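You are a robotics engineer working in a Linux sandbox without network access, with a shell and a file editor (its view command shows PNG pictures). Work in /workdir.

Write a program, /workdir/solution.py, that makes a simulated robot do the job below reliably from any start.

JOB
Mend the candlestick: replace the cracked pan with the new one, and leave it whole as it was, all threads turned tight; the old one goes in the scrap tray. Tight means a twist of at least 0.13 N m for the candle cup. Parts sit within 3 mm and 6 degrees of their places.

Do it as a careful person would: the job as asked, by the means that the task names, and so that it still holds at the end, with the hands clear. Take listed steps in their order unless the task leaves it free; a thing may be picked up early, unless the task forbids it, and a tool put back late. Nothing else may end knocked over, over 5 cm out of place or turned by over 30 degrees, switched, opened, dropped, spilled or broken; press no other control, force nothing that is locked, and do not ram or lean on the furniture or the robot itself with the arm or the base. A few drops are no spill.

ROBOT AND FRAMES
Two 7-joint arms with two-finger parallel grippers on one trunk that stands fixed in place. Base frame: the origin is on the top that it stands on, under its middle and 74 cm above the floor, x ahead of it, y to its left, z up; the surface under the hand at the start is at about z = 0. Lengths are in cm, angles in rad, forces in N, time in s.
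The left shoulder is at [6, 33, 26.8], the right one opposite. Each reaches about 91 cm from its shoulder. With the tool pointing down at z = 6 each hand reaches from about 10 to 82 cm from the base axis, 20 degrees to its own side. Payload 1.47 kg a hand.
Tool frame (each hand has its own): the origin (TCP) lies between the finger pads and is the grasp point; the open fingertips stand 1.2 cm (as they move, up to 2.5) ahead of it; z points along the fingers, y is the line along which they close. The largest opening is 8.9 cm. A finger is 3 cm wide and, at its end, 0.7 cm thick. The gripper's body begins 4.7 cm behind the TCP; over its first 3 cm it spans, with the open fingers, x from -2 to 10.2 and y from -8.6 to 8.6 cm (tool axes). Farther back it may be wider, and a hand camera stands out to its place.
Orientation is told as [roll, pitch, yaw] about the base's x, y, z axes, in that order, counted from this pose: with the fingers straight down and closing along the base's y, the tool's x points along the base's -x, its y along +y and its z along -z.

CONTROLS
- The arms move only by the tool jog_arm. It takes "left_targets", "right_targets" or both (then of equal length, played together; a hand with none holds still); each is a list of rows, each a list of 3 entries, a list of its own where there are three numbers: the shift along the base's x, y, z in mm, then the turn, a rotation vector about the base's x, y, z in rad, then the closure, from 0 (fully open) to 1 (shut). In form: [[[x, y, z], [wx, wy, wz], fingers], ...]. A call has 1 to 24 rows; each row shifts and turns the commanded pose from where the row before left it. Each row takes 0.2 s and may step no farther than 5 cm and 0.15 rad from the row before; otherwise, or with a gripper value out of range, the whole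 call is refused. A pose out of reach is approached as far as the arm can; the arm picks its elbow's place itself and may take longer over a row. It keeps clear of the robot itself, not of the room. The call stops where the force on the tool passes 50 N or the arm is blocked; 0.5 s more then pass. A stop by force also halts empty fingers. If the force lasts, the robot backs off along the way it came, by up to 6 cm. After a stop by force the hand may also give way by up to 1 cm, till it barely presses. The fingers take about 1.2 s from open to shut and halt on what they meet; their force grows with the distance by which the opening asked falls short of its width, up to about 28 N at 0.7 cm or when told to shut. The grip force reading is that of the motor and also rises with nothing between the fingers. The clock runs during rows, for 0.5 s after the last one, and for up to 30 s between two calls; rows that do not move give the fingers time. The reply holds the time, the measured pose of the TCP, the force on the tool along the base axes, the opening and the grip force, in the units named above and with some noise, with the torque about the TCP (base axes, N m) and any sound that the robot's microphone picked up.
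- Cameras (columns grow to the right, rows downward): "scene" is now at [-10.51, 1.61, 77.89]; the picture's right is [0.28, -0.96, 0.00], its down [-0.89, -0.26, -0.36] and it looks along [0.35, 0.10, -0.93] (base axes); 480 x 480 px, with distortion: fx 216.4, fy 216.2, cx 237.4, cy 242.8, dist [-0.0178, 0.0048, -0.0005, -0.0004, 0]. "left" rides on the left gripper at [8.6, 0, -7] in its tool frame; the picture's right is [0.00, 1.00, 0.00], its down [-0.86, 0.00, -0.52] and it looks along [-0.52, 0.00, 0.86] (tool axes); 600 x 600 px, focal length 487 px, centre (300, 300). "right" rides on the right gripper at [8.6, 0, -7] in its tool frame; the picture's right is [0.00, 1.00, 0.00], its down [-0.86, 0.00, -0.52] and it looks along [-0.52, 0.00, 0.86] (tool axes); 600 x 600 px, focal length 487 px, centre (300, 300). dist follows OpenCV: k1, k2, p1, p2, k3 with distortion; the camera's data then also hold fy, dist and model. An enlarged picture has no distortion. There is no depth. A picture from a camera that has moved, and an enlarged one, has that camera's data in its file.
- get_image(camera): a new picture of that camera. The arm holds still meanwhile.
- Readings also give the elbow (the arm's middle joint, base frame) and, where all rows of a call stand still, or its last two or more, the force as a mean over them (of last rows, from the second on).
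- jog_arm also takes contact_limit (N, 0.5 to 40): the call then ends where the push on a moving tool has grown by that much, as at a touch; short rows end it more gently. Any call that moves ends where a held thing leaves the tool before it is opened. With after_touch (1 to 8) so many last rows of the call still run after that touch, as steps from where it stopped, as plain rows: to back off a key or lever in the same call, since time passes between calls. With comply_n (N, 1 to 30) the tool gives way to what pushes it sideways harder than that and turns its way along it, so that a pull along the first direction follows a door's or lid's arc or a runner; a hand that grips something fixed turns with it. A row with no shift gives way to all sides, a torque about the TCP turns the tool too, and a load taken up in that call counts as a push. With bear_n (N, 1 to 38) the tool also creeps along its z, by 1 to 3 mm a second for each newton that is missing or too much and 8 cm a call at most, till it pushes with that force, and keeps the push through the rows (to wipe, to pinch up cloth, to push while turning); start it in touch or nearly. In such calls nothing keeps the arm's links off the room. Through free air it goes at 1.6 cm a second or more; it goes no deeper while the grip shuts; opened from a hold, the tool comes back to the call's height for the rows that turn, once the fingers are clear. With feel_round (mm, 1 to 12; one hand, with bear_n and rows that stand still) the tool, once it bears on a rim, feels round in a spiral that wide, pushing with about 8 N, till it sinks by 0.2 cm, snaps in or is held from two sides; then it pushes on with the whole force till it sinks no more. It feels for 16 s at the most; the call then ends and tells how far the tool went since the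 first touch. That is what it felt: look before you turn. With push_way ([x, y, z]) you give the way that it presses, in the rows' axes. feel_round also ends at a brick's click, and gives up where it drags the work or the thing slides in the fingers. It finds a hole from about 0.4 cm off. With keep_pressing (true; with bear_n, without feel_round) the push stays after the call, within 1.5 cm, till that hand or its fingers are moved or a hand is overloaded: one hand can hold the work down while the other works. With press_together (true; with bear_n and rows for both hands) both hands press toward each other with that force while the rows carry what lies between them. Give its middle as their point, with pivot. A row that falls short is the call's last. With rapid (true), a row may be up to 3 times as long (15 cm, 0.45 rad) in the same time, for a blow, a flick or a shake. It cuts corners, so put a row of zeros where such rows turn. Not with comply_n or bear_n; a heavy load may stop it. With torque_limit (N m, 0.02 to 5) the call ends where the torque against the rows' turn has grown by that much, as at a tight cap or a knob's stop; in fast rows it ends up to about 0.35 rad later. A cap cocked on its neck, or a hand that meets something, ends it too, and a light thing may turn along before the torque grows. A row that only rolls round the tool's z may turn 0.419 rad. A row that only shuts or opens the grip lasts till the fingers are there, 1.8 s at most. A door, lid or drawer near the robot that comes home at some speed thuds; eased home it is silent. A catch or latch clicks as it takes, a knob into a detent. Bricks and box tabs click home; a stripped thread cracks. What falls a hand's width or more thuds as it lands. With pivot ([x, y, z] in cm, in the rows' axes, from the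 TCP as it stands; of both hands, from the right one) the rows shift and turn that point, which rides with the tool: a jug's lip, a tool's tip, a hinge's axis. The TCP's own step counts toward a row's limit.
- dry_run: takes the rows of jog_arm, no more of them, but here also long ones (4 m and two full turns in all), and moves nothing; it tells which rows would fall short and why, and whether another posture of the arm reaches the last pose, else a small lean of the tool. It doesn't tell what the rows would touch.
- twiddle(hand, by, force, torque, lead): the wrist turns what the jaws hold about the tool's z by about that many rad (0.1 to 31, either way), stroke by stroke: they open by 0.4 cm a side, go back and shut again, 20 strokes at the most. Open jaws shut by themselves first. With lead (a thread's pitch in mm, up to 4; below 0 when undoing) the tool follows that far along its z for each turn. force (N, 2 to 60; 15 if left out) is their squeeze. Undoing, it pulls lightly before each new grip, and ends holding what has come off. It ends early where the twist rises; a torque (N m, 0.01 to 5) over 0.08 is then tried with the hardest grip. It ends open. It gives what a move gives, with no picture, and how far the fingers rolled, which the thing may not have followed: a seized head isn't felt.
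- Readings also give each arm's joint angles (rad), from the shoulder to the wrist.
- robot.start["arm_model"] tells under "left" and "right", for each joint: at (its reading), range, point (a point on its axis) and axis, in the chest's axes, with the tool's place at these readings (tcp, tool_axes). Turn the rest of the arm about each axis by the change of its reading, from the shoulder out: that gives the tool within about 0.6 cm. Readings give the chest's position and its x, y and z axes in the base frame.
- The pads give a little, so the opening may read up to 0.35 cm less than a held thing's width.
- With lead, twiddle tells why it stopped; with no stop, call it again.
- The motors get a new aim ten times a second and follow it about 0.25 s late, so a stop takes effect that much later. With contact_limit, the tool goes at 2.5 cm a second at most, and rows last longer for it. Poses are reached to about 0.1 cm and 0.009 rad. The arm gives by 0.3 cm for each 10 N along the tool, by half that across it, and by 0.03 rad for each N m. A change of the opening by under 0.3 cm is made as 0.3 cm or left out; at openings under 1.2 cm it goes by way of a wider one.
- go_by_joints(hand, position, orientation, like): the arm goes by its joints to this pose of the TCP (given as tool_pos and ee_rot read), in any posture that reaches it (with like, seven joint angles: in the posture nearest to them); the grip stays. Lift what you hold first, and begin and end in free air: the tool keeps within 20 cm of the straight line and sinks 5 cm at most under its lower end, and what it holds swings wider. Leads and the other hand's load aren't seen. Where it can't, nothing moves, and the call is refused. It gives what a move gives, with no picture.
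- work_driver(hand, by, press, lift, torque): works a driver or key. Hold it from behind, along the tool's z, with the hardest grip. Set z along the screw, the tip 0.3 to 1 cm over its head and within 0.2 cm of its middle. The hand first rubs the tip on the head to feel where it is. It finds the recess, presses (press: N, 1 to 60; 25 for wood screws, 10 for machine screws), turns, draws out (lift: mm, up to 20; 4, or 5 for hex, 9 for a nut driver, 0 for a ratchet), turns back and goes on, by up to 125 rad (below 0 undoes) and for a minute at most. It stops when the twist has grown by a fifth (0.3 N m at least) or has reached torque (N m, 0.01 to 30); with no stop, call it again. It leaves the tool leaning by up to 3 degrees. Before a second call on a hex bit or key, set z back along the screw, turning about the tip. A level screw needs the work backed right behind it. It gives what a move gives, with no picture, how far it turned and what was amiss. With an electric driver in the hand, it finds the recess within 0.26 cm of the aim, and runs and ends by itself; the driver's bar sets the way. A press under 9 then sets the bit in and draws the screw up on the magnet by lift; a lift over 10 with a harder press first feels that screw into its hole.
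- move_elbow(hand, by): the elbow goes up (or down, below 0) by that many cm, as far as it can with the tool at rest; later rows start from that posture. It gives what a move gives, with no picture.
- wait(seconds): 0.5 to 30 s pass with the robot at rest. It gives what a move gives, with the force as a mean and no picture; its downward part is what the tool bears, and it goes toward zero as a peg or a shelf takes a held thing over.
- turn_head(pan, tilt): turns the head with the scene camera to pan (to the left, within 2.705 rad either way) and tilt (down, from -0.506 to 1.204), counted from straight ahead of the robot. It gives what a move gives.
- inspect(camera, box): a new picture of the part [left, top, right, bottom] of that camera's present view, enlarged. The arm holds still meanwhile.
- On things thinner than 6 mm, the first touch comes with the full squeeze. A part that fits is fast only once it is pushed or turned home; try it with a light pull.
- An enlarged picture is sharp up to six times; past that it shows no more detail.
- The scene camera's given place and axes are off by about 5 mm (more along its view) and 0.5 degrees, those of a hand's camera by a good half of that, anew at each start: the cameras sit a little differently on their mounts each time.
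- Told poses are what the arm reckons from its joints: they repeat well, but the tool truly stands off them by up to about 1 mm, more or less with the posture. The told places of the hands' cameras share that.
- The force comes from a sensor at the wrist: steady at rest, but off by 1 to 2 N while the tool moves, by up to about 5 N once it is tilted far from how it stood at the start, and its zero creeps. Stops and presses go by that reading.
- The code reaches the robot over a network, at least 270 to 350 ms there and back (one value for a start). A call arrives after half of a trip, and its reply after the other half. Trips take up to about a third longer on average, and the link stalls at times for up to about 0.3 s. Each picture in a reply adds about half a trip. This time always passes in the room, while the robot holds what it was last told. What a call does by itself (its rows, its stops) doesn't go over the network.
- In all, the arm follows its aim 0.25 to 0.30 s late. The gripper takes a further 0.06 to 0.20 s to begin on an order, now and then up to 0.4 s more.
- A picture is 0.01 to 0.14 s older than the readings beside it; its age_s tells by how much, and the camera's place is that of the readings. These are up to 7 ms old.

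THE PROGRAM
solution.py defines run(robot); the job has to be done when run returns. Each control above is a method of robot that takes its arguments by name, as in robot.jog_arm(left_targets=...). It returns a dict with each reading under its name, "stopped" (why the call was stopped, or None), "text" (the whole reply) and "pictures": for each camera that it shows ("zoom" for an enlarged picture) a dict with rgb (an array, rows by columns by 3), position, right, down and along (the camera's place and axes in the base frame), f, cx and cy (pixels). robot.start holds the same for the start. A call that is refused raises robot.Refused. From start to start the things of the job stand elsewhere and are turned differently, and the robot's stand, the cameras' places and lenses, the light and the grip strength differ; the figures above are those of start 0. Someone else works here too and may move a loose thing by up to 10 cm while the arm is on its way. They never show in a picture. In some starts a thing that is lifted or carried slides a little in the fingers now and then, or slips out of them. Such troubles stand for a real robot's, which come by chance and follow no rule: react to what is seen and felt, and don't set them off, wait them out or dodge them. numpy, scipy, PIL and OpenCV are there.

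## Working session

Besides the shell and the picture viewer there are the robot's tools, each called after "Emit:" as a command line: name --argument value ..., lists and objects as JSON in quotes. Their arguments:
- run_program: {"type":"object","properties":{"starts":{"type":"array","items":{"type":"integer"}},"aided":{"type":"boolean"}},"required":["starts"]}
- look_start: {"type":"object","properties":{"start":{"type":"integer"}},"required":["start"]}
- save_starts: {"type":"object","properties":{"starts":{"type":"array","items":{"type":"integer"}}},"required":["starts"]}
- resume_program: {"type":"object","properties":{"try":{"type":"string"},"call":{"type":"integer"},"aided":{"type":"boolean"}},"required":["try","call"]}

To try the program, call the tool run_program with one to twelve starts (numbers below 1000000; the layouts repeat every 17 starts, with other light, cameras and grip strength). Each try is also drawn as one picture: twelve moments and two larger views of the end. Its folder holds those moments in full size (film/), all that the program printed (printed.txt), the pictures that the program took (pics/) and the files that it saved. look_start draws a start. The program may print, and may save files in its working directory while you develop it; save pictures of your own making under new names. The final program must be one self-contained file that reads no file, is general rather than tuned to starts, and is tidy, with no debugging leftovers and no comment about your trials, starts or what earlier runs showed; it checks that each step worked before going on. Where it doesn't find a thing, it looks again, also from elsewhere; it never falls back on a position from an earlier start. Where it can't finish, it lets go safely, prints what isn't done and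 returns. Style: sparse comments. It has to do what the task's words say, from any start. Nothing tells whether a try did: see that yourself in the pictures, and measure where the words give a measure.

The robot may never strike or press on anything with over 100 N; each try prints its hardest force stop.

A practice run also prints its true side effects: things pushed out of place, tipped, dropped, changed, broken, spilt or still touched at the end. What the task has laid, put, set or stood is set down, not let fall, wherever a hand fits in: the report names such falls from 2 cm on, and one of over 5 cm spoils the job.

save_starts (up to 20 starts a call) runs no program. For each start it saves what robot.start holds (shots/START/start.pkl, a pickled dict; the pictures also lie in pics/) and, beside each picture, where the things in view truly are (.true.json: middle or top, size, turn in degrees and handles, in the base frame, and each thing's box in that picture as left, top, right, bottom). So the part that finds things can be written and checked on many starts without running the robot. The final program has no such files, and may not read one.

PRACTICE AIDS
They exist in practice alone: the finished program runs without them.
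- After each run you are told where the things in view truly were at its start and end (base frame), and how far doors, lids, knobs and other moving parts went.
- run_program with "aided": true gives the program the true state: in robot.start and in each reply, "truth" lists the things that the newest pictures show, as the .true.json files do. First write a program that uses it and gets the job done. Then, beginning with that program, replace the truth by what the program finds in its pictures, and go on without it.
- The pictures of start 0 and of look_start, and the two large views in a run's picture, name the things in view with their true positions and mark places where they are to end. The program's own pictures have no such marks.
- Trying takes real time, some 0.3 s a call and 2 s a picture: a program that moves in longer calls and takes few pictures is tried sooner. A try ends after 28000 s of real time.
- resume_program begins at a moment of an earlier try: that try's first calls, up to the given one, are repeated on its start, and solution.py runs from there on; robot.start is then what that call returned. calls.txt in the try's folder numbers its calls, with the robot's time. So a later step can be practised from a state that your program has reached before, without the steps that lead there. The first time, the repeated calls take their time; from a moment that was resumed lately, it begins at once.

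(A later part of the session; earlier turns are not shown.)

```bash
cd /workdir; for s in 1 2 13; do echo == $s; grep -v "^  tight" runs/012_start$s/log.txt | cut -c1-130 | grep -A0 -i "cup\|undo\|  do\|heard"; done; grep candle runs/012_start9/log.txt | head -5; grep -h "^grip red" runs/01[12]*/log.txt | awk '{print $(NF-12), $(NF-11),$(NF-10),$(NF-9)}' | head -0; grep -h -o "g [0-9.]* Fz" runs/01[12]*/log.txt | sort | awk '{print $2}' | sed -n '1p;$p'
```

```text
== 1
grip candle cup 51.6 off [-0.   0.  -1.9] tilt 0 w 2.91 g 25.1 Fz 0.4 q [ 0.8  0.1  0.1  2.1 -0.   1.  -1.6]
  undo 0 [36.22 -4.12 17.24] [-0.1, -0.1, 0.2] [-0.03, -0.02, 0.0] [ 0.9  0.1 -0.   2.1  0.   0.9  1.6]
  undo 3 [36.22 -4.12 17.49] [-0.1, 0.1, 0.3] [-0.03, -0.03, 0.02] [ 0.7  0.1  0.2  2.1 -0.   1.   1.6]
  undo 6 [36.23 -4.12 17.75] [-0.4, 0.1, 0.2] [-0.02, -0.01, 0.02] [ 0.6  0.1  0.3  2.1 -0.   1.   1.6]
  undo 9 [36.21 -4.13 17.96] [0.0, 0.2, 0.0] [-0.03, 0.01, -0.01] [ 0.6  0.1  0.3  2.1 -0.   1.   1.6]
   ! 136.7 ['heard: thud']
lift candle cup 136.7 off [  6.2  -4.4 -18.7] tilt 90 w 0.0 g 18.6 Fz -0.1 q [ 0.5  0.1  0.3  2.  -0.   1.1  1.6]
SLID lift candle cup 136.7 [  6.2  -4.4 -18.7] 90
LOST candle cup
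LOST {'name': 'candle cup', 'centre': [42.5, -8.5, 2.3], 'size': [3.0, 2.9, 4.4], 'yaw': 17.0, 'tilt': 90, 'foot_top_z': [0.5, 4.2
== 2
grip candle cup 56.5 off [ 0.1  0.  -1.9] tilt 0 w 2.94 g 27.6 Fz 0.3 q [ 0.8 -0.2  0.3  2.4  0.1  0.9 -1.6]
  undo 0 [23.93 -2.59 17.29] [3.1, -0.3, 0.0] [-0.01, 0.04, 0.0] [ 0.5 -0.2  0.6  2.4  0.1  0.9  1.5]
  undo 3 [23.89 -2.59 17.5 ] [3.1, 0.5, 0.0] [-0.04, 0.0, -0.02] [ 0.5 -0.2  0.6  2.4  0.1  0.9  1.5]
  undo 6 [23.88 -2.59 17.7 ] [0.4, -0.7, -3.6] [0.0, -0.03, 0.03] [ 0.5 -0.2  0.6  2.4  0.1  0.9  1.5]
  undo 9 [23.89 -2.63 17.98] [0.2, 0.2, -0.2] [0.02, -0.01, 0.01] [ 0.5 -0.2  0.5  2.4  0.1  1.   1.5]
lift candle cup 142.3 off [-0.   0.1 -2.1] tilt 0 w 2.94 g 27.7 Fz -0.9 q [ 0.5 -0.2  0.5  2.3  0.1  1.1  1.5]
carried candle cup 144.9 off [-0.1  0.  -2.1] tilt 0 w 2.94 g 27.8 Fz -0.9 q [ 0.5  0.3  0.5  1.7 -0.2  1.1  1.6]
over candle cup 148.3 off [-0.1  0.  -2.1] tilt 0 w 2.94 g 28.2 Fz -0.9 q [ 0.6  0.5  0.4  1.9 -0.3  0.8  1.7]
set candle cup 154.6 off [-0.1  0.  -2.1] tilt 0 w 2.94 g 27.8 Fz 0.8 q [ 0.6  0.5  0.4  1.9 -0.3  0.8  1.7]
--
grip candle cup 235.5 off [-0.  -0.1 -1.8] tilt 0 w 3.01 g 27.9 Fz -0.2 q [ 0.4  0.6  0.6  1.9 -0.5  0.8 -0.6]
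lift candle cup 239.3 off [-0.   0.  -1.8] tilt 0 w 3.01 g 28.1 Fz -1.2 q [ 0.3  0.4  0.8  1.7 -0.3  1.2 -0.7]
carried candle cup 244.2 off [ 0.1  0.  -1.9] tilt 0 w 3.01 g 28.4 Fz -0.9 q [ 0.3 -0.3  0.8  2.3  0.3  1.1  1.4]
over candle cup 247.2 off [ 0.   0.1 -1.9] tilt 0 w 3.01 g 27.3 Fz -0.9 q [ 0.3 -0.3  0.8  2.3  0.3  1.1  1.4]
set candle cup 253.1 off [ 0.1  0.  -1.8] tilt 1 w 3.01 g 28.3 Fz 0.7 q [ 0.3 -0.3  0.8  2.4  0.2  1.   1.4]
  do 0 [23.76 -2.72 18.34] [-0.1, 0.4, 0.5] [0.01, 0.04, 0.0]
   ! 266.3 ['heard: thud']
  do 3 [23.74 -2.74 18.35] [0.0, 0.3, -0.1] [-0.04, -0.01, 0.01]
  do 6 [23.79 -2.72 18.37] [0.1, 0.2, -0.1] [-0.03, 0.02, 0.0]
  do 9 [23.72 -2.7  18.35] [0.1, 0.2, -0.1] [-0.01, 0.01, 0.01]
== 13
grip candle cup 51.3 off [ 0.   0.  -1.9] tilt 0 w 2.89 g 28.3 Fz 0.7 q [ 0.9 -0.1 -0.2  2.3 -0.   0.9 -1.6]
  undo 0 [37.26  5.36 17.25] [-1.6, 3.3, 0.8] [-0.08, 0.0, -0.01] [ 0.7 -0.1  0.   2.3  0.   0.9  1.6]
  undo 3 [37.22  5.31 17.47] [-0.2, -0.1, 0.4] [-0.06, -0.05, 0.02] [ 0.7 -0.1  0.   2.3  0.   0.9  1.6]
  undo 6 [37.25  5.33 17.71] [-0.1, 0.0, 0.6] [-0.03, -0.03, 0.02] [ 0.6 -0.1  0.1  2.3  0.   0.9  1.6]
  undo 9 [37.24  5.3  17.95] [-0.3, 0.2, 0.4] [-0.06, -0.03, 0.0] [ 0.6 -0.1  0.1  2.3  0.   0.9  1.6]
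lift candle cup 134.9 off [ 0.   0.  -2.1] tilt 0 w 2.96 g 27.6 Fz -0.4 q [ 0.6 -0.2  0.1  2.3  0.   1.   1.6]
SLID lift candle cup 134.9 [ 0.   0.  -2.1] 0
carried candle cup 137.9 off [-0.   0.1 -2.2] tilt 0 w 2.96 g 27.5 Fz 0.3 q [ 1.   0.9  0.2  0.8 -0.1  1.5  2. ]
over candle cup 141.3 off [-0.   0.  -2.1] tilt 0 w 2.96 g 28.4 Fz -0.3 q [ 1.   0.9  0.1  1.1 -0.1  1.1  2. ]
set candle cup 147.2 off [-0.   0.1 -2.1] tilt 0 w 2.96 g 28.2 Fz 0.7 q [ 1.   0.9  0.1  1.2 -0.1  1.1  2. ]
--
grip candle cup 223.9 off [ 0.   0.1 -1.8] tilt 0 w 2.89 g 27.8 Fz 0.7 q [ 0.9  1.   0.3  1.1 -0.2  1.1 -0.6]
lift candle cup 228.5 off [ -0.1   0.1 -18.8] tilt 0 w 0.0 g 23.1 Fz -0.1 q [ 0.9  0.9  0.3  0.8 -0.2  1.5 -0.6]
SLID lift candle cup 228.5 [ -0.1   0.1 -18.8] 0
LOST candle cup
LOST {'name': 'candle cup', 'centre': [38.5, -26.5, 3.1], 'size': [3.0, 2.9, 4.4], 'yaw': -65.0, 'tilt': 0, 'foot_top_z': [0.9, 5.
grip red candle 26.5 off [ 0.1  0.  -2.6] tilt 0 w 1.91 g 26.9 Fz -0.3 q [ 1.  -0.4  0.   2.4  0.   1.1 -1. ]
lift red candle 30.1 off [ 0.  -0.  -3.9] tilt 2 w 1.89 g 26.8 Fz -0.4 q [ 1.  -0.4  0.   2.3  0.   1.3 -1. ]
SLID lift red candle 30.1 [ 0.  -0.  -3.9] 2
carried red candle 32.6 off [-0. -0. -4.] tilt 1 w 1.89 g 27.3 Fz -0.4 q [ 0.9 -0.6 -0.3  2.4 -0.2  1.3 -1.4]
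over red candle 36.1 off [ 0.1  0.  -3.9] tilt 1 w 1.89 g 26.0 Fz -0.3 q [ 0.9 -0.4 -0.4  2.7 -0.2  0.9 -1.4]
18.6
28.7
```

Emit:
run_program --starts '[15,16,17,18,19,20,21,22,23,24,25,26]' --aided true

```text
start 15: the program ran to its end; ended at 467 s after 246 calls; force stops 0; side effects: none; picture: runs/013_start15/film.png
truly, at the start (base frame, cm): candlestick stem middle [33.0, 9.6, 7.6], turned -156.0 degrees; new pan middle [20.1, 15.6, 1.6], turned -55.0 degrees; red candle middle [33.0, 9.6, 21.0], turned -156.0 degrees; candle cup middle [33.0, 9.6, 15.3], turned -156.0 degrees; cracked pan middle [33.0, 9.6, 13.4], turned -156.0 degrees; scrap tray top [23.8, -12.1, 1.3], turned -99.0 degrees; candlestick leaflet middle [60.5, 4.9, 13.3], turned -91.0 degrees; candlestick project board middle [30.6, 5.1, 1.5], turned -99.0 degrees
truly, at the end (base frame, cm): candlestick stem middle [33.0, 9.6, 7.6], turned -157.0 degrees; new pan middle [33.0, 9.7, 13.4], turned -53.0 degrees; red candle middle [33.0, 9.6, 21.0], turned -157.0 degrees; candle cup middle [33.0, 9.6, 15.3], turned 95.0 degrees; cracked pan middle [23.8, -12.2, 2.0], turned -50.0 degrees; scrap tray top [23.8, -12.1, 1.3], turned -99.0 degrees; scrap tray middle [23.8, -12.1, 2.2], turned -99.0 degrees

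start 16: the program ran to its end; ended at 418 s after 234 calls; force stops 0; side effects: none; picture: runs/013_start16/film.png
truly, at the start (base frame, cm): candlestick stem middle [31.8, -7.6, 7.6], turned -46.0 degrees; new pan middle [19.7, 11.0, 1.6], turned -56.0 degrees; red candle middle [31.8, -7.6, 21.0], turned -46.0 degrees; candle cup middle [31.8, -7.6, 15.3], turned -46.0 degrees; cracked pan middle [31.8, -7.6, 13.4], turned -46.0 degrees; scrap tray top [26.5, -30.6, 1.3], turned -93.0 degrees; candlestick leaflet middle [60.3, -15.9, 13.3], turned -93.0 degrees; candlestick project board middle [31.4, -12.8, 1.5], turned -93.0 degrees
truly, at the end (base frame, cm): candlestick stem middle [31.7, -7.6, 7.6], turned -47.0 degrees; new pan middle [31.8, -7.6, 13.4], turned 7.0 degrees; red candle middle [31.7, -7.5, 21.0], turned -45.0 degrees; candle cup middle [31.7, -7.6, 15.3], turned 21.0 degrees; cracked pan middle [28.2, -22.8, 3.1], turned -76.0 degrees; scrap tray top [26.5, -30.6, 1.3], turned -93.0 degrees; scrap tray middle [26.5, -30.6, 2.2], turned -93.0 degrees; candlestick leaflet middle [60.3, -15.9, 13.3], turned -93.0 degrees; candlestick project board middle [31.4, -12.8, 1.5], turned -93.0 degrees
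   ! 174.3 ['left hand out of reach, approached as far as the arm can: row 5 (row 5: the arm would meet the other arm; short by 0.7 cm and 0.035 rad)']
   ! 176.1 ['left hand out of reach, approached as far as the arm can: row 1 (row 1: the arm would meet the other arm; short by 3.4 cm and 0.0 rad)']
   ! 177.2 ['left hand out of reach, approached as far as the arm can: row 1 (row 1: the arm would meet the other arm; short by 3.6 cm and 0.0 rad)']
   ! 178.9 ['left hand out of reach, approached as far as the arm can: row 1 (row 1: the arm would meet the other arm; short by 3.6 cm and 0.0 rad)']
   ! 180.0 ['left hand out of reach, approached as far as the arm can: row 1 (row 1: the arm would meet the other arm; short by 3.6 cm and 0.0 rad)']
   ! 185.6 ['heard: thud']
   ! 186.9 ['left hand out of reach, approached as far as the arm can: row 2 (row 2: the arm would meet the other arm; short by 2.3 cm and 0.0 rad)']
   ! 188.7 ['left hand out of reach, approached as far as the arm can: row 1 (row 1: the arm would meet the other arm; short by 1.6 cm and 0.0 rad)']

start 17: the program ran to its end; ended at 436 s after 241 calls; force stops 0; side effects: none; picture: runs/013_start17/film.png
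truly, at the start (base frame, cm): candlestick stem middle [20.4, 3.6, 7.6], turned -83.0 degrees; new pan middle [24.7, 31.3, 1.6], turned -53.0 degrees; red candle middle [20.4, 3.6, 21.0], turned -83.0 degrees; candle cup middle [20.4, 3.6, 15.3], turned -83.0 degrees; cracked pan middle [20.4, 3.6, 13.4], turned -83.0 degrees; scrap tray top [22.4, -12.4, 1.3], turned -91.0 degrees; candlestick leaflet middle [52.5, 0.5, 13.3], turned -88.0 degrees
truly, at the end (base frame, cm): candlestick stem middle [20.5, 3.7, 7.6], turned -86.0 degrees; new pan middle [20.5, 3.6, 13.4], turned -40.0 degrees; red candle middle [20.4, 3.7, 21.0], turned -86.0 degrees; candle cup middle [20.5, 3.7, 15.3], turned 82.0 degrees; cracked pan middle [22.5, -12.4, 2.0], turned -132.0 degrees; scrap tray top [22.4, -12.4, 1.3], turned -91.0 degrees; scrap tray middle [22.4, -12.4, 2.2], turned -91.0 degrees
   ! 207.6 ['right hand out of reach, approached as far as the arm can: row 7 (row 7: the arm would meet the other arm; short by 3.5 cm and 0.052 rad)']

start 18: the program ran to its end; ended at 195 s after 129 calls; force stops 0; side effects: candlestick board is still touched; picture: runs/013_start18/film.png
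truly, at the start (base frame, cm): candlestick stem middle [36.2, -4.1, 7.6], turned -112.0 degrees; new pan middle [31.3, 9.4, 1.6], turned 134.0 degrees; red candle middle [36.2, -4.1, 21.0], turned -112.0 degrees; candle cup middle [36.2, -4.1, 15.3], turned -112.0 degrees; cracked pan middle [36.2, -4.1, 13.4], turned -112.0 degrees; scrap tray top [19.3, -12.6, 1.3], turned 179.0 degrees; candlestick leaflet middle [60.3, -15.9, 13.3], turned -88.0 degrees; candlestick project board middle [31.7, -9.8, 1.5], turned -94.0 degrees; scrap tray middle [19.3, -12.6, 2.2], turned 179.0 degrees
truly, at the end (base frame, cm): candlestick stem middle [36.2, -4.1, 7.5], turned -112.0 degrees; new pan middle [26.3, 8.2, 1.5], turned 127.0 degrees; red candle middle [39.1, 9.8, 6.7], turned -130.0 degrees; candle cup middle [37.7, -27.0, 3.0], turned -72.0 degrees; cracked pan middle [19.2, -12.6, 1.9], turned -77.0 degrees; scrap tray top [19.3, -12.6, 1.2], turned 179.0 degrees; candlestick project board middle [31.7, -9.8, 1.4], turned -94.0 degrees; scrap tray middle [19.3, -12.6, 2.1], turned 179.0 degrees; candlestick leaflet middle [60.3, -15.9, 13.3], turned -88.0 degrees
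SLID lift candle cup 133.0 [-0.  -0.  -2.3] 0
   ! 136.1 ['left hand out of reach, approached as far as the arm can: row 7 (row 7: the arm would meet the other arm; short by 1.8 cm and 0.0 rad)']
   ! 137.6 ['left hand out of reach, approached as far as the arm can: row 1 (row 1: the arm would meet the other arm; short by 3.4 cm and 0.0 rad)']
   ! 138.6 ['left hand out of reach, approached as far as the arm can: row 1 (row 1: the arm would meet the other arm; short by 3.4 cm and 0.0 rad)']
   ! 140.2 ['left hand out of reach, approached as far as the arm can: row 1 (row 1: the arm would meet the other arm; short by 3.4 cm and 0.0 rad)']
   ! 141.2 ['left hand out of reach, approached as far as the arm can: row 1 (row 1: the arm would meet the other arm; short by 3.4 cm and 0.0 rad)']
   ! 146.6 ['heard: thud']
   ! 149.3 ['left hand out of reach, approached as far as the arm can: row 1 (row 1: the arm would meet the other arm; short by 1.4 cm and 0.017 rad)']
MOVED down 187.5 new pan [31.3  9.4  1.6] -> [26.3  8.2  1.6] 127.0 0
LOST new pan
LOST {'name': 'new pan', 'centre': [26.3, 8.2, 1.5], 'size': [5.8, 5.8, 1.4], 'yaw': 127.0, 'tilt': 0, 'foot_top_z': [0.8, 2.2]}

start 19: the program ran to its end; ended at 408 s after 227 calls; force stops 0; side effects: none; picture: runs/013_start19/film.png
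truly, at the start (base frame, cm): candlestick stem middle [23.9, -2.6, 7.6], turned -127.0 degrees; new pan middle [29.7, 16.8, 1.6], turned -167.0 degrees; red candle middle [23.9, -2.6, 21.0], turned -127.0 degrees; candle cup middle [23.9, -2.6, 15.3], turned -127.0 degrees; cracked pan middle [23.9, -2.6, 13.4], turned -127.0 degrees; scrap tray top [25.3, -23.5, 1.3], turned -92.0 degrees; scrap tray middle [25.3, -23.5, 2.2], turned -92.0 degrees; candlestick project board middle [29.8, -5.6, 1.5], turned -92.0 degrees; candlestick leaflet middle [59.0, 0.8, 13.3], turned -86.0 degrees
truly, at the end (base frame, cm): candlestick stem middle [24.0, -2.5, 7.6], turned -129.0 degrees; new pan middle [24.0, -2.6, 13.4], turned -129.0 degrees; red candle middle [24.0, -2.6, 21.0], turned -131.0 degrees; candle cup middle [24.0, -2.5, 15.3], turned 27.0 degrees; cracked pan middle [25.4, -23.5, 2.0], turned -170.0 degrees; scrap tray top [25.3, -23.5, 1.3], turned -92.0 degrees; scrap tray middle [25.3, -23.5, 2.2], turned -92.0 degrees

start 20: the program ran to its end; ended at 458 s after 246 calls; force stops 0; side effects: none; picture: runs/013_start20/film.png
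truly, at the start (base frame, cm): candlestick stem middle [26.1, 0.7, 7.6], turned -90.0 degrees; new pan middle [24.9, 20.3, 1.6], turned -100.0 degrees; red candle middle [26.1, 0.7, 21.0], turned -90.0 degrees; candle cup middle [26.1, 0.7, 15.3], turned -90.0 degrees; cracked pan middle [26.1, 0.7, 13.4], turned -90.0 degrees; scrap tray top [23.7, -21.5, 1.3], turned -100.0 degrees; scrap tray middle [23.7, -21.5, 2.2], turned -100.0 degrees; candlestick project board middle [30.8, -4.5, 1.5], turned -100.0 degrees; candlestick leaflet middle [61.5, -3.0, 13.3], turned -91.0 degrees
truly, at the end (base frame, cm): candlestick stem middle [26.0, 0.7, 7.6], turned -96.0 degrees; new pan middle [26.1, 0.6, 13.4], turned -66.0 degrees; red candle middle [26.0, 0.7, 21.0], turned -90.0 degrees; candle cup middle [26.0, 0.7, 15.3], turned -104.0 degrees; cracked pan middle [23.7, -21.5, 2.0], turned -147.0 degrees; scrap tray top [23.7, -21.5, 1.3], turned -100.0 degrees; scrap tray middle [23.7, -21.5, 2.2], turned -100.0 degrees
SLID lift candle cup 137.8 [ 0.1 -0.1 -2.1] 0

start 21: the program ran to its end; ended at 427 s after 234 calls; force stops 0; side effects: none; picture: runs/013_start21/film.png
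truly, at the start (base frame, cm): candlestick stem middle [37.6, 1.2, 7.6], turned -128.0 degrees; new pan middle [21.3, 11.2, 1.6], turned 78.0 degrees; red candle middle [37.6, 1.2, 21.0], turned -128.0 degrees; candle cup middle [37.6, 1.2, 15.3], turned -128.0 degrees; cracked pan middle [37.6, 1.2, 13.4], turned -128.0 degrees; scrap tray top [27.9, -16.1, 1.3], turned -89.0 degrees; candlestick leaflet middle [57.9, -2.3, 13.3], turned -90.0 degrees; scrap tray middle [27.9, -16.1, 2.2], turned -89.0 degrees; candlestick project board middle [31.7, 2.0, 1.5], turned -89.0 degrees
truly, at the end (base frame, cm): candlestick stem middle [37.6, 1.2, 7.6], turned -129.0 degrees; new pan middle [37.6, 1.1, 13.4], turned 152.0 degrees; red candle middle [37.5, 1.2, 21.0], turned -133.0 degrees; candle cup middle [37.6, 1.2, 15.3], turned 61.0 degrees; cracked pan middle [27.8, -16.1, 2.0], turned 171.0 degrees; scrap tray top [27.9, -16.1, 1.3], turned -89.0 degrees; scrap tray middle [27.9, -16.1, 2.2], turned -89.0 degrees
SLID lift cracked pan 165.8 [ 0.1 -0.1 -2.4] 3
SLID carried cracked pan 168.7 [ 0.  -0.  -2.5] 3
SLID over cracked pan 171.7 [ 0.   0.  -2.5] 3

start 22: the program ran to its end; ended at 417 s after 227 calls; force stops 0; side effects: none; picture: runs/013_start22/film.png
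truly, at the start (base frame, cm): candlestick stem middle [35.2, 8.9, 7.6], turned -104.0 degrees; new pan middle [23.3, 9.2, 1.6], turned 153.0 degrees; red candle middle [35.2, 8.9, 21.0], turned -104.0 degrees; candle cup middle [35.2, 8.9, 15.3], turned -104.0 degrees; cracked pan middle [35.2, 8.9, 13.4], turned -104.0 degrees; scrap tray top [27.8, -11.3, 1.3], turned -91.0 degrees; candlestick leaflet middle [58.4, 0.5, 13.3], turned -89.0 degrees; candlestick project board middle [32.1, 6.7, 1.5], turned -91.0 degrees; scrap tray middle [27.8, -11.3, 2.2], turned -91.0 degrees
truly, at the end (base frame, cm): candlestick stem middle [35.2, 8.9, 7.6], turned -104.0 degrees; new pan middle [35.2, 8.8, 13.4], turned -125.0 degrees; red candle middle [35.3, 8.9, 21.0], turned -104.0 degrees; candle cup middle [35.2, 8.9, 15.3], turned -22.0 degrees; cracked pan middle [27.8, -11.2, 2.0], turned -167.0 degrees; scrap tray top [27.8, -11.3, 1.3], turned -91.0 degrees; scrap tray middle [27.8, -11.3, 2.2], turned -91.0 degrees

start 23: the program ran to its end; ended at 218 s after 138 calls; force stops 0; side effects: none; picture: runs/013_start23/film.png
truly, at the start (base frame, cm): candlestick stem middle [30.6, 6.5, 7.6], turned -105.0 degrees; new pan middle [24.1, 28.5, 1.6], turned 147.0 degrees; red candle middle [30.6, 6.5, 21.0], turned -105.0 degrees; candle cup middle [30.6, 6.5, 15.3], turned -105.0 degrees; cracked pan middle [30.6, 6.5, 13.4], turned -105.0 degrees; scrap tray top [23.5, -7.2, 1.3], turned -100.0 degrees; candlestick leaflet middle [61.9, 1.6, 13.3], turned -90.0 degrees; scrap tray middle [23.5, -7.2, 2.2], turned -100.0 degrees
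truly, at the end (base frame, cm): candlestick stem middle [30.6, 6.5, 7.6], turned -105.0 degrees; new pan middle [24.1, 28.5, 1.6], turned 147.0 degrees; red candle middle [39.9, 28.6, 6.8], turned -110.0 degrees; candle cup middle [33.3, 19.5, 3.1], turned -16.0 degrees; cracked pan middle [23.5, -7.3, 2.0], turned 6.0 degrees; scrap tray top [23.5, -7.2, 1.3], turned -100.0 degrees; candlestick project board middle [30.5, 9.8, 1.5], turned -100.0 degrees; scrap tray middle [23.5, -7.2, 2.2], turned -100.0 degrees
   ! 207.0 ['right hand out of reach, approached as far as the arm can: row 6 (row 6: the arm would meet the other arm; short by 2.7 cm and 0.0 rad)']
   ! 208.0 ['right hand out of reach, approached as far as the arm can: row 1 (row 1: the arm would meet the other arm; short by 3.6 cm and 0.0 rad)']
   ! 209.6 ['right hand out of reach, approached as far as the arm can: row 1 (row 1: the arm would meet the other arm; short by 3.4 cm and 0.0 rad)']
   ! 210.6 ['right hand out of reach, approached as far as the arm can: row 1 (row 1: the arm would meet the other arm; short by 3.4 cm and 0.0 rad)']
LOST new pan
LOST {'name': 'new pan', 'centre': [24.1, 28.5, 1.6], 'size': [5.8, 5.8, 1.4], 'yaw': 147.0, 'tilt': 0, 'foot_top_z': [0.9, 2.3]}

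start 24: the program ran to its end; ended at 478 s after 252 calls; force stops 0; side effects: none; picture: runs/013_start24/film.png
truly, at the start (base frame, cm): candlestick stem middle [29.1, 3.5, 7.6], turned -94.0 degrees; new pan middle [15.8, 5.7, 1.6], turned 80.0 degrees; red candle middle [29.1, 3.5, 21.0], turned -94.0 degrees; candle cup middle [29.1, 3.5, 15.3], turned -94.0 degrees; cracked pan middle [29.1, 3.5, 13.4], turned -94.0 degrees; scrap tray top [22.0, -11.0, 1.3], turned -94.0 degrees; candlestick leaflet middle [55.9, 3.5, 13.3], turned -87.0 degrees; candlestick project board middle [27.3, 6.7, 1.5], turned -94.0 degrees
truly, at the end (base frame, cm): candlestick stem middle [29.1, 3.5, 7.6], turned -94.0 degrees; new pan middle [29.1, 3.5, 13.4], turned -64.0 degrees; red candle middle [28.5, 17.2, 1.8], turned 124.0 degrees; candle cup middle [37.1, 9.6, 2.3], turned -55.0 degrees; cracked pan middle [22.0, -11.1, 2.0], turned -151.0 degrees; scrap tray top [22.0, -11.0, 1.3], turned -94.0 degrees; scrap tray middle [22.0, -11.0, 2.2], turned -94.0 degrees
   ! 255.4 ['heard: thud']
   ! 471.3 ['heard: thud']

start 25: the program ran to its end; ended at 415 s after 233 calls; force stops 0; side effects: none; picture: runs/013_start25/film.png
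truly, at the start (base frame, cm): candlestick stem middle [25.1, -8.6, 7.6], turned -94.0 degrees; new pan middle [25.9, 18.9, 1.6], turned -17.0 degrees; red candle middle [25.1, -8.6, 21.0], turned -94.0 degrees; candle cup middle [25.1, -8.6, 15.3], turned -94.0 degrees; cracked pan middle [25.1, -8.6, 13.4], turned -94.0 degrees; scrap tray top [21.7, -22.0, 1.3], turned -93.0 degrees; scrap tray middle [21.7, -22.0, 2.2], turned -93.0 degrees; candlestick leaflet middle [56.7, -1.8, 13.3], turned -89.0 degrees; candlestick project board middle [26.7, -4.2, 1.5], turned -93.0 degrees
truly, at the end (base frame, cm): candlestick stem middle [25.0, -8.7, 7.6], turned -95.0 degrees; new pan middle [25.1, -8.7, 13.4], turned 24.0 degrees; red candle middle [25.0, -8.6, 21.0], turned -88.0 degrees; candle cup middle [25.0, -8.7, 15.3], turned 24.0 degrees; cracked pan middle [21.7, -22.0, 2.0], turned -138.0 degrees; scrap tray top [21.7, -22.0, 1.3], turned -93.0 degrees; scrap tray middle [21.7, -22.0, 2.2], turned -93.0 degrees
SLID lift candle cup 138.1 [-0.   0.1 -2.2] 0

start 26: the program ran to its end; ended at 443 s after 242 calls; force stops 0; side effects: none; picture: runs/013_start26/film.png
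truly, at the start (base frame, cm): candlestick stem middle [24.3, 2.3, 7.6], turned -81.0 degrees; new pan middle [20.3, 19.0, 1.6], turned 36.0 degrees; red candle middle [24.3, 2.3, 21.0], turned -81.0 degrees; candle cup middle [24.3, 2.3, 15.3], turned -81.0 degrees; cracked pan middle [24.3, 2.3, 13.4], turned -81.0 degrees; scrap tray top [21.3, -20.1, 1.3], turned -92.0 degrees; candlestick leaflet middle [52.2, -2.8, 13.3], turned -91.0 degrees; candlestick project board middle [26.0, -2.3, 1.5], turned -92.0 degrees; scrap tray middle [21.3, -20.1, 2.2], turned -92.0 degrees
truly, at the end (base frame, cm): candlestick stem middle [24.4, 2.3, 7.6], turned -83.0 degrees; new pan middle [24.5, 2.3, 13.4], turned 104.0 degrees; red candle middle [24.4, 2.3, 21.0], turned -82.0 degrees; candle cup middle [24.4, 2.3, 15.3], turned -161.0 degrees; cracked pan middle [21.3, -20.1, 2.0], turned -129.0 degrees; scrap tray top [21.4, -20.2, 1.3], turned -92.0 degrees; scrap tray middle [21.4, -20.2, 2.2], turned -92.0 degrees
SLID lift candle cup 135.6 [-0.   0.1 -2.2] 1
```

```bash
cd /workdir; grep -A8 "^grip candle cup 2" runs/013_start24/log.txt | cut -c1-110; grep -h "^set candle cup 2\|  do 0" runs/01[123]*/log.txt | grep "do 0" | awk '{printf "%s ", $5}'; cat > dev/logs.py <<'E'
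import pickle, glob, cv2, numpy as np
def load(run):
    L=pickle.load(open(f'/workdir/runs/{run}/log.pkl','rb'))
    for p in L:
        p['rgb']=cv2.imdecode(p['rgb'],1); p['run']=run
    return L
def runs(pat='*'): return sorted(r.split('/')[-2] for r in glob.glob(f'/workdir/runs/{pat}/log.pkl'))
def sheet(ims,cols,size,out='/workdir/pics/m.png',labels=None):
    o=[]
    for i,im in enumerate(ims):
        h,w=im.shape[:2]; k=size/max(h,w)
        im=cv2.resize(np.ascontiguousarray(im),(int(w*k),int(h*k)),interpolation=cv2.INTER_AREA if k<1 else cv2.INTER_CUBIC)
        c=np.zeros((size,size,3),np.uint8); c[:im.shape[0],:im.shape[1]]=im[:,:,::-1]
        if labels: cv2.putText(c,labels[i],(3,14),0,0.45,(0,255,255),1)
        o.append(c)
    while len(o)%cols: o.append(np.zeros_like(o[0]))
    cv2.imwrite(out,np.vstack([np.hstack(o[i:i+cols]) for i in range(0,len(o),cols)]))
E
python3 - <<'E'
import sys; sys.path.insert(0,'dev')
from logs import *
ims=[];lab=[]
for r in runs('01[23]*')[:24]:
    L=load(r); p=[p for p in L if p['tag']=='calib'][2]
    ims.append(p['rgb'][0:400,100:500]); lab.append(r)
sheet(ims,6,300,labels=lab)
E
```

```text
grip candle cup 230.3 off [ 0.1  0.1 -1.9] tilt 0 w 2.95 g 27.5 Fz 0.5 q [ 1.4 -0.3 -0.9  2.9 -0.5  0.5 -1.4]
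lift candle cup 233.9 off [ 0.1  0.1 -1.9] tilt 0 w 2.95 g 28.1 Fz -0.6 q [ 1.3 -0.8 -0.6  2.6 -0.4  1.3 -1.4]
carried candle cup 239.8 off [-0.1 -0.1 -1.9] tilt 0 w 2.95 g 27.9 Fz -1.1 q [ 0.8 -0.3  0.1  2.4  0.   1.1  1
over candle cup 242.5 off [-0.1 -0.1 -1.9] tilt 0 w 2.95 g 27.5 Fz -0.7 q [ 0.8 -0.3  0.1  2.4  0.   1.   1.6]
set candle cup 248.0 off [-0.1 -0.1 -2. ] tilt 1 w 2.95 g 28.0 Fz -0.9 q [ 0.8 -0.3  0.1  2.5  0.   0.9  1.6]
  do 0 [29.26  3.57 18.4 ] [-0.6, 1.1, 2.0] [-0.06, -0.05, -0.02]
   ! 255.4 ['heard: thud']
  do 3 [29.24  3.61 18.36] [-0.3, 0.7, 0.0] [-0.09, -0.04, -0.01]
  do 6 [29.19  3.59 18.35] [-0.6, 0.6, 0.3] [-0.09, -0.09, -0.01]
17.57] 17.54] 18.35] 17.63] 18.34] 17.66] 18.42] 17.65] 17.62] 18.51] 18.37] 17.61] 17.75] 17.66] 18.34] 18.32] 17.66] 18.4 17.58] 18.38] 
```

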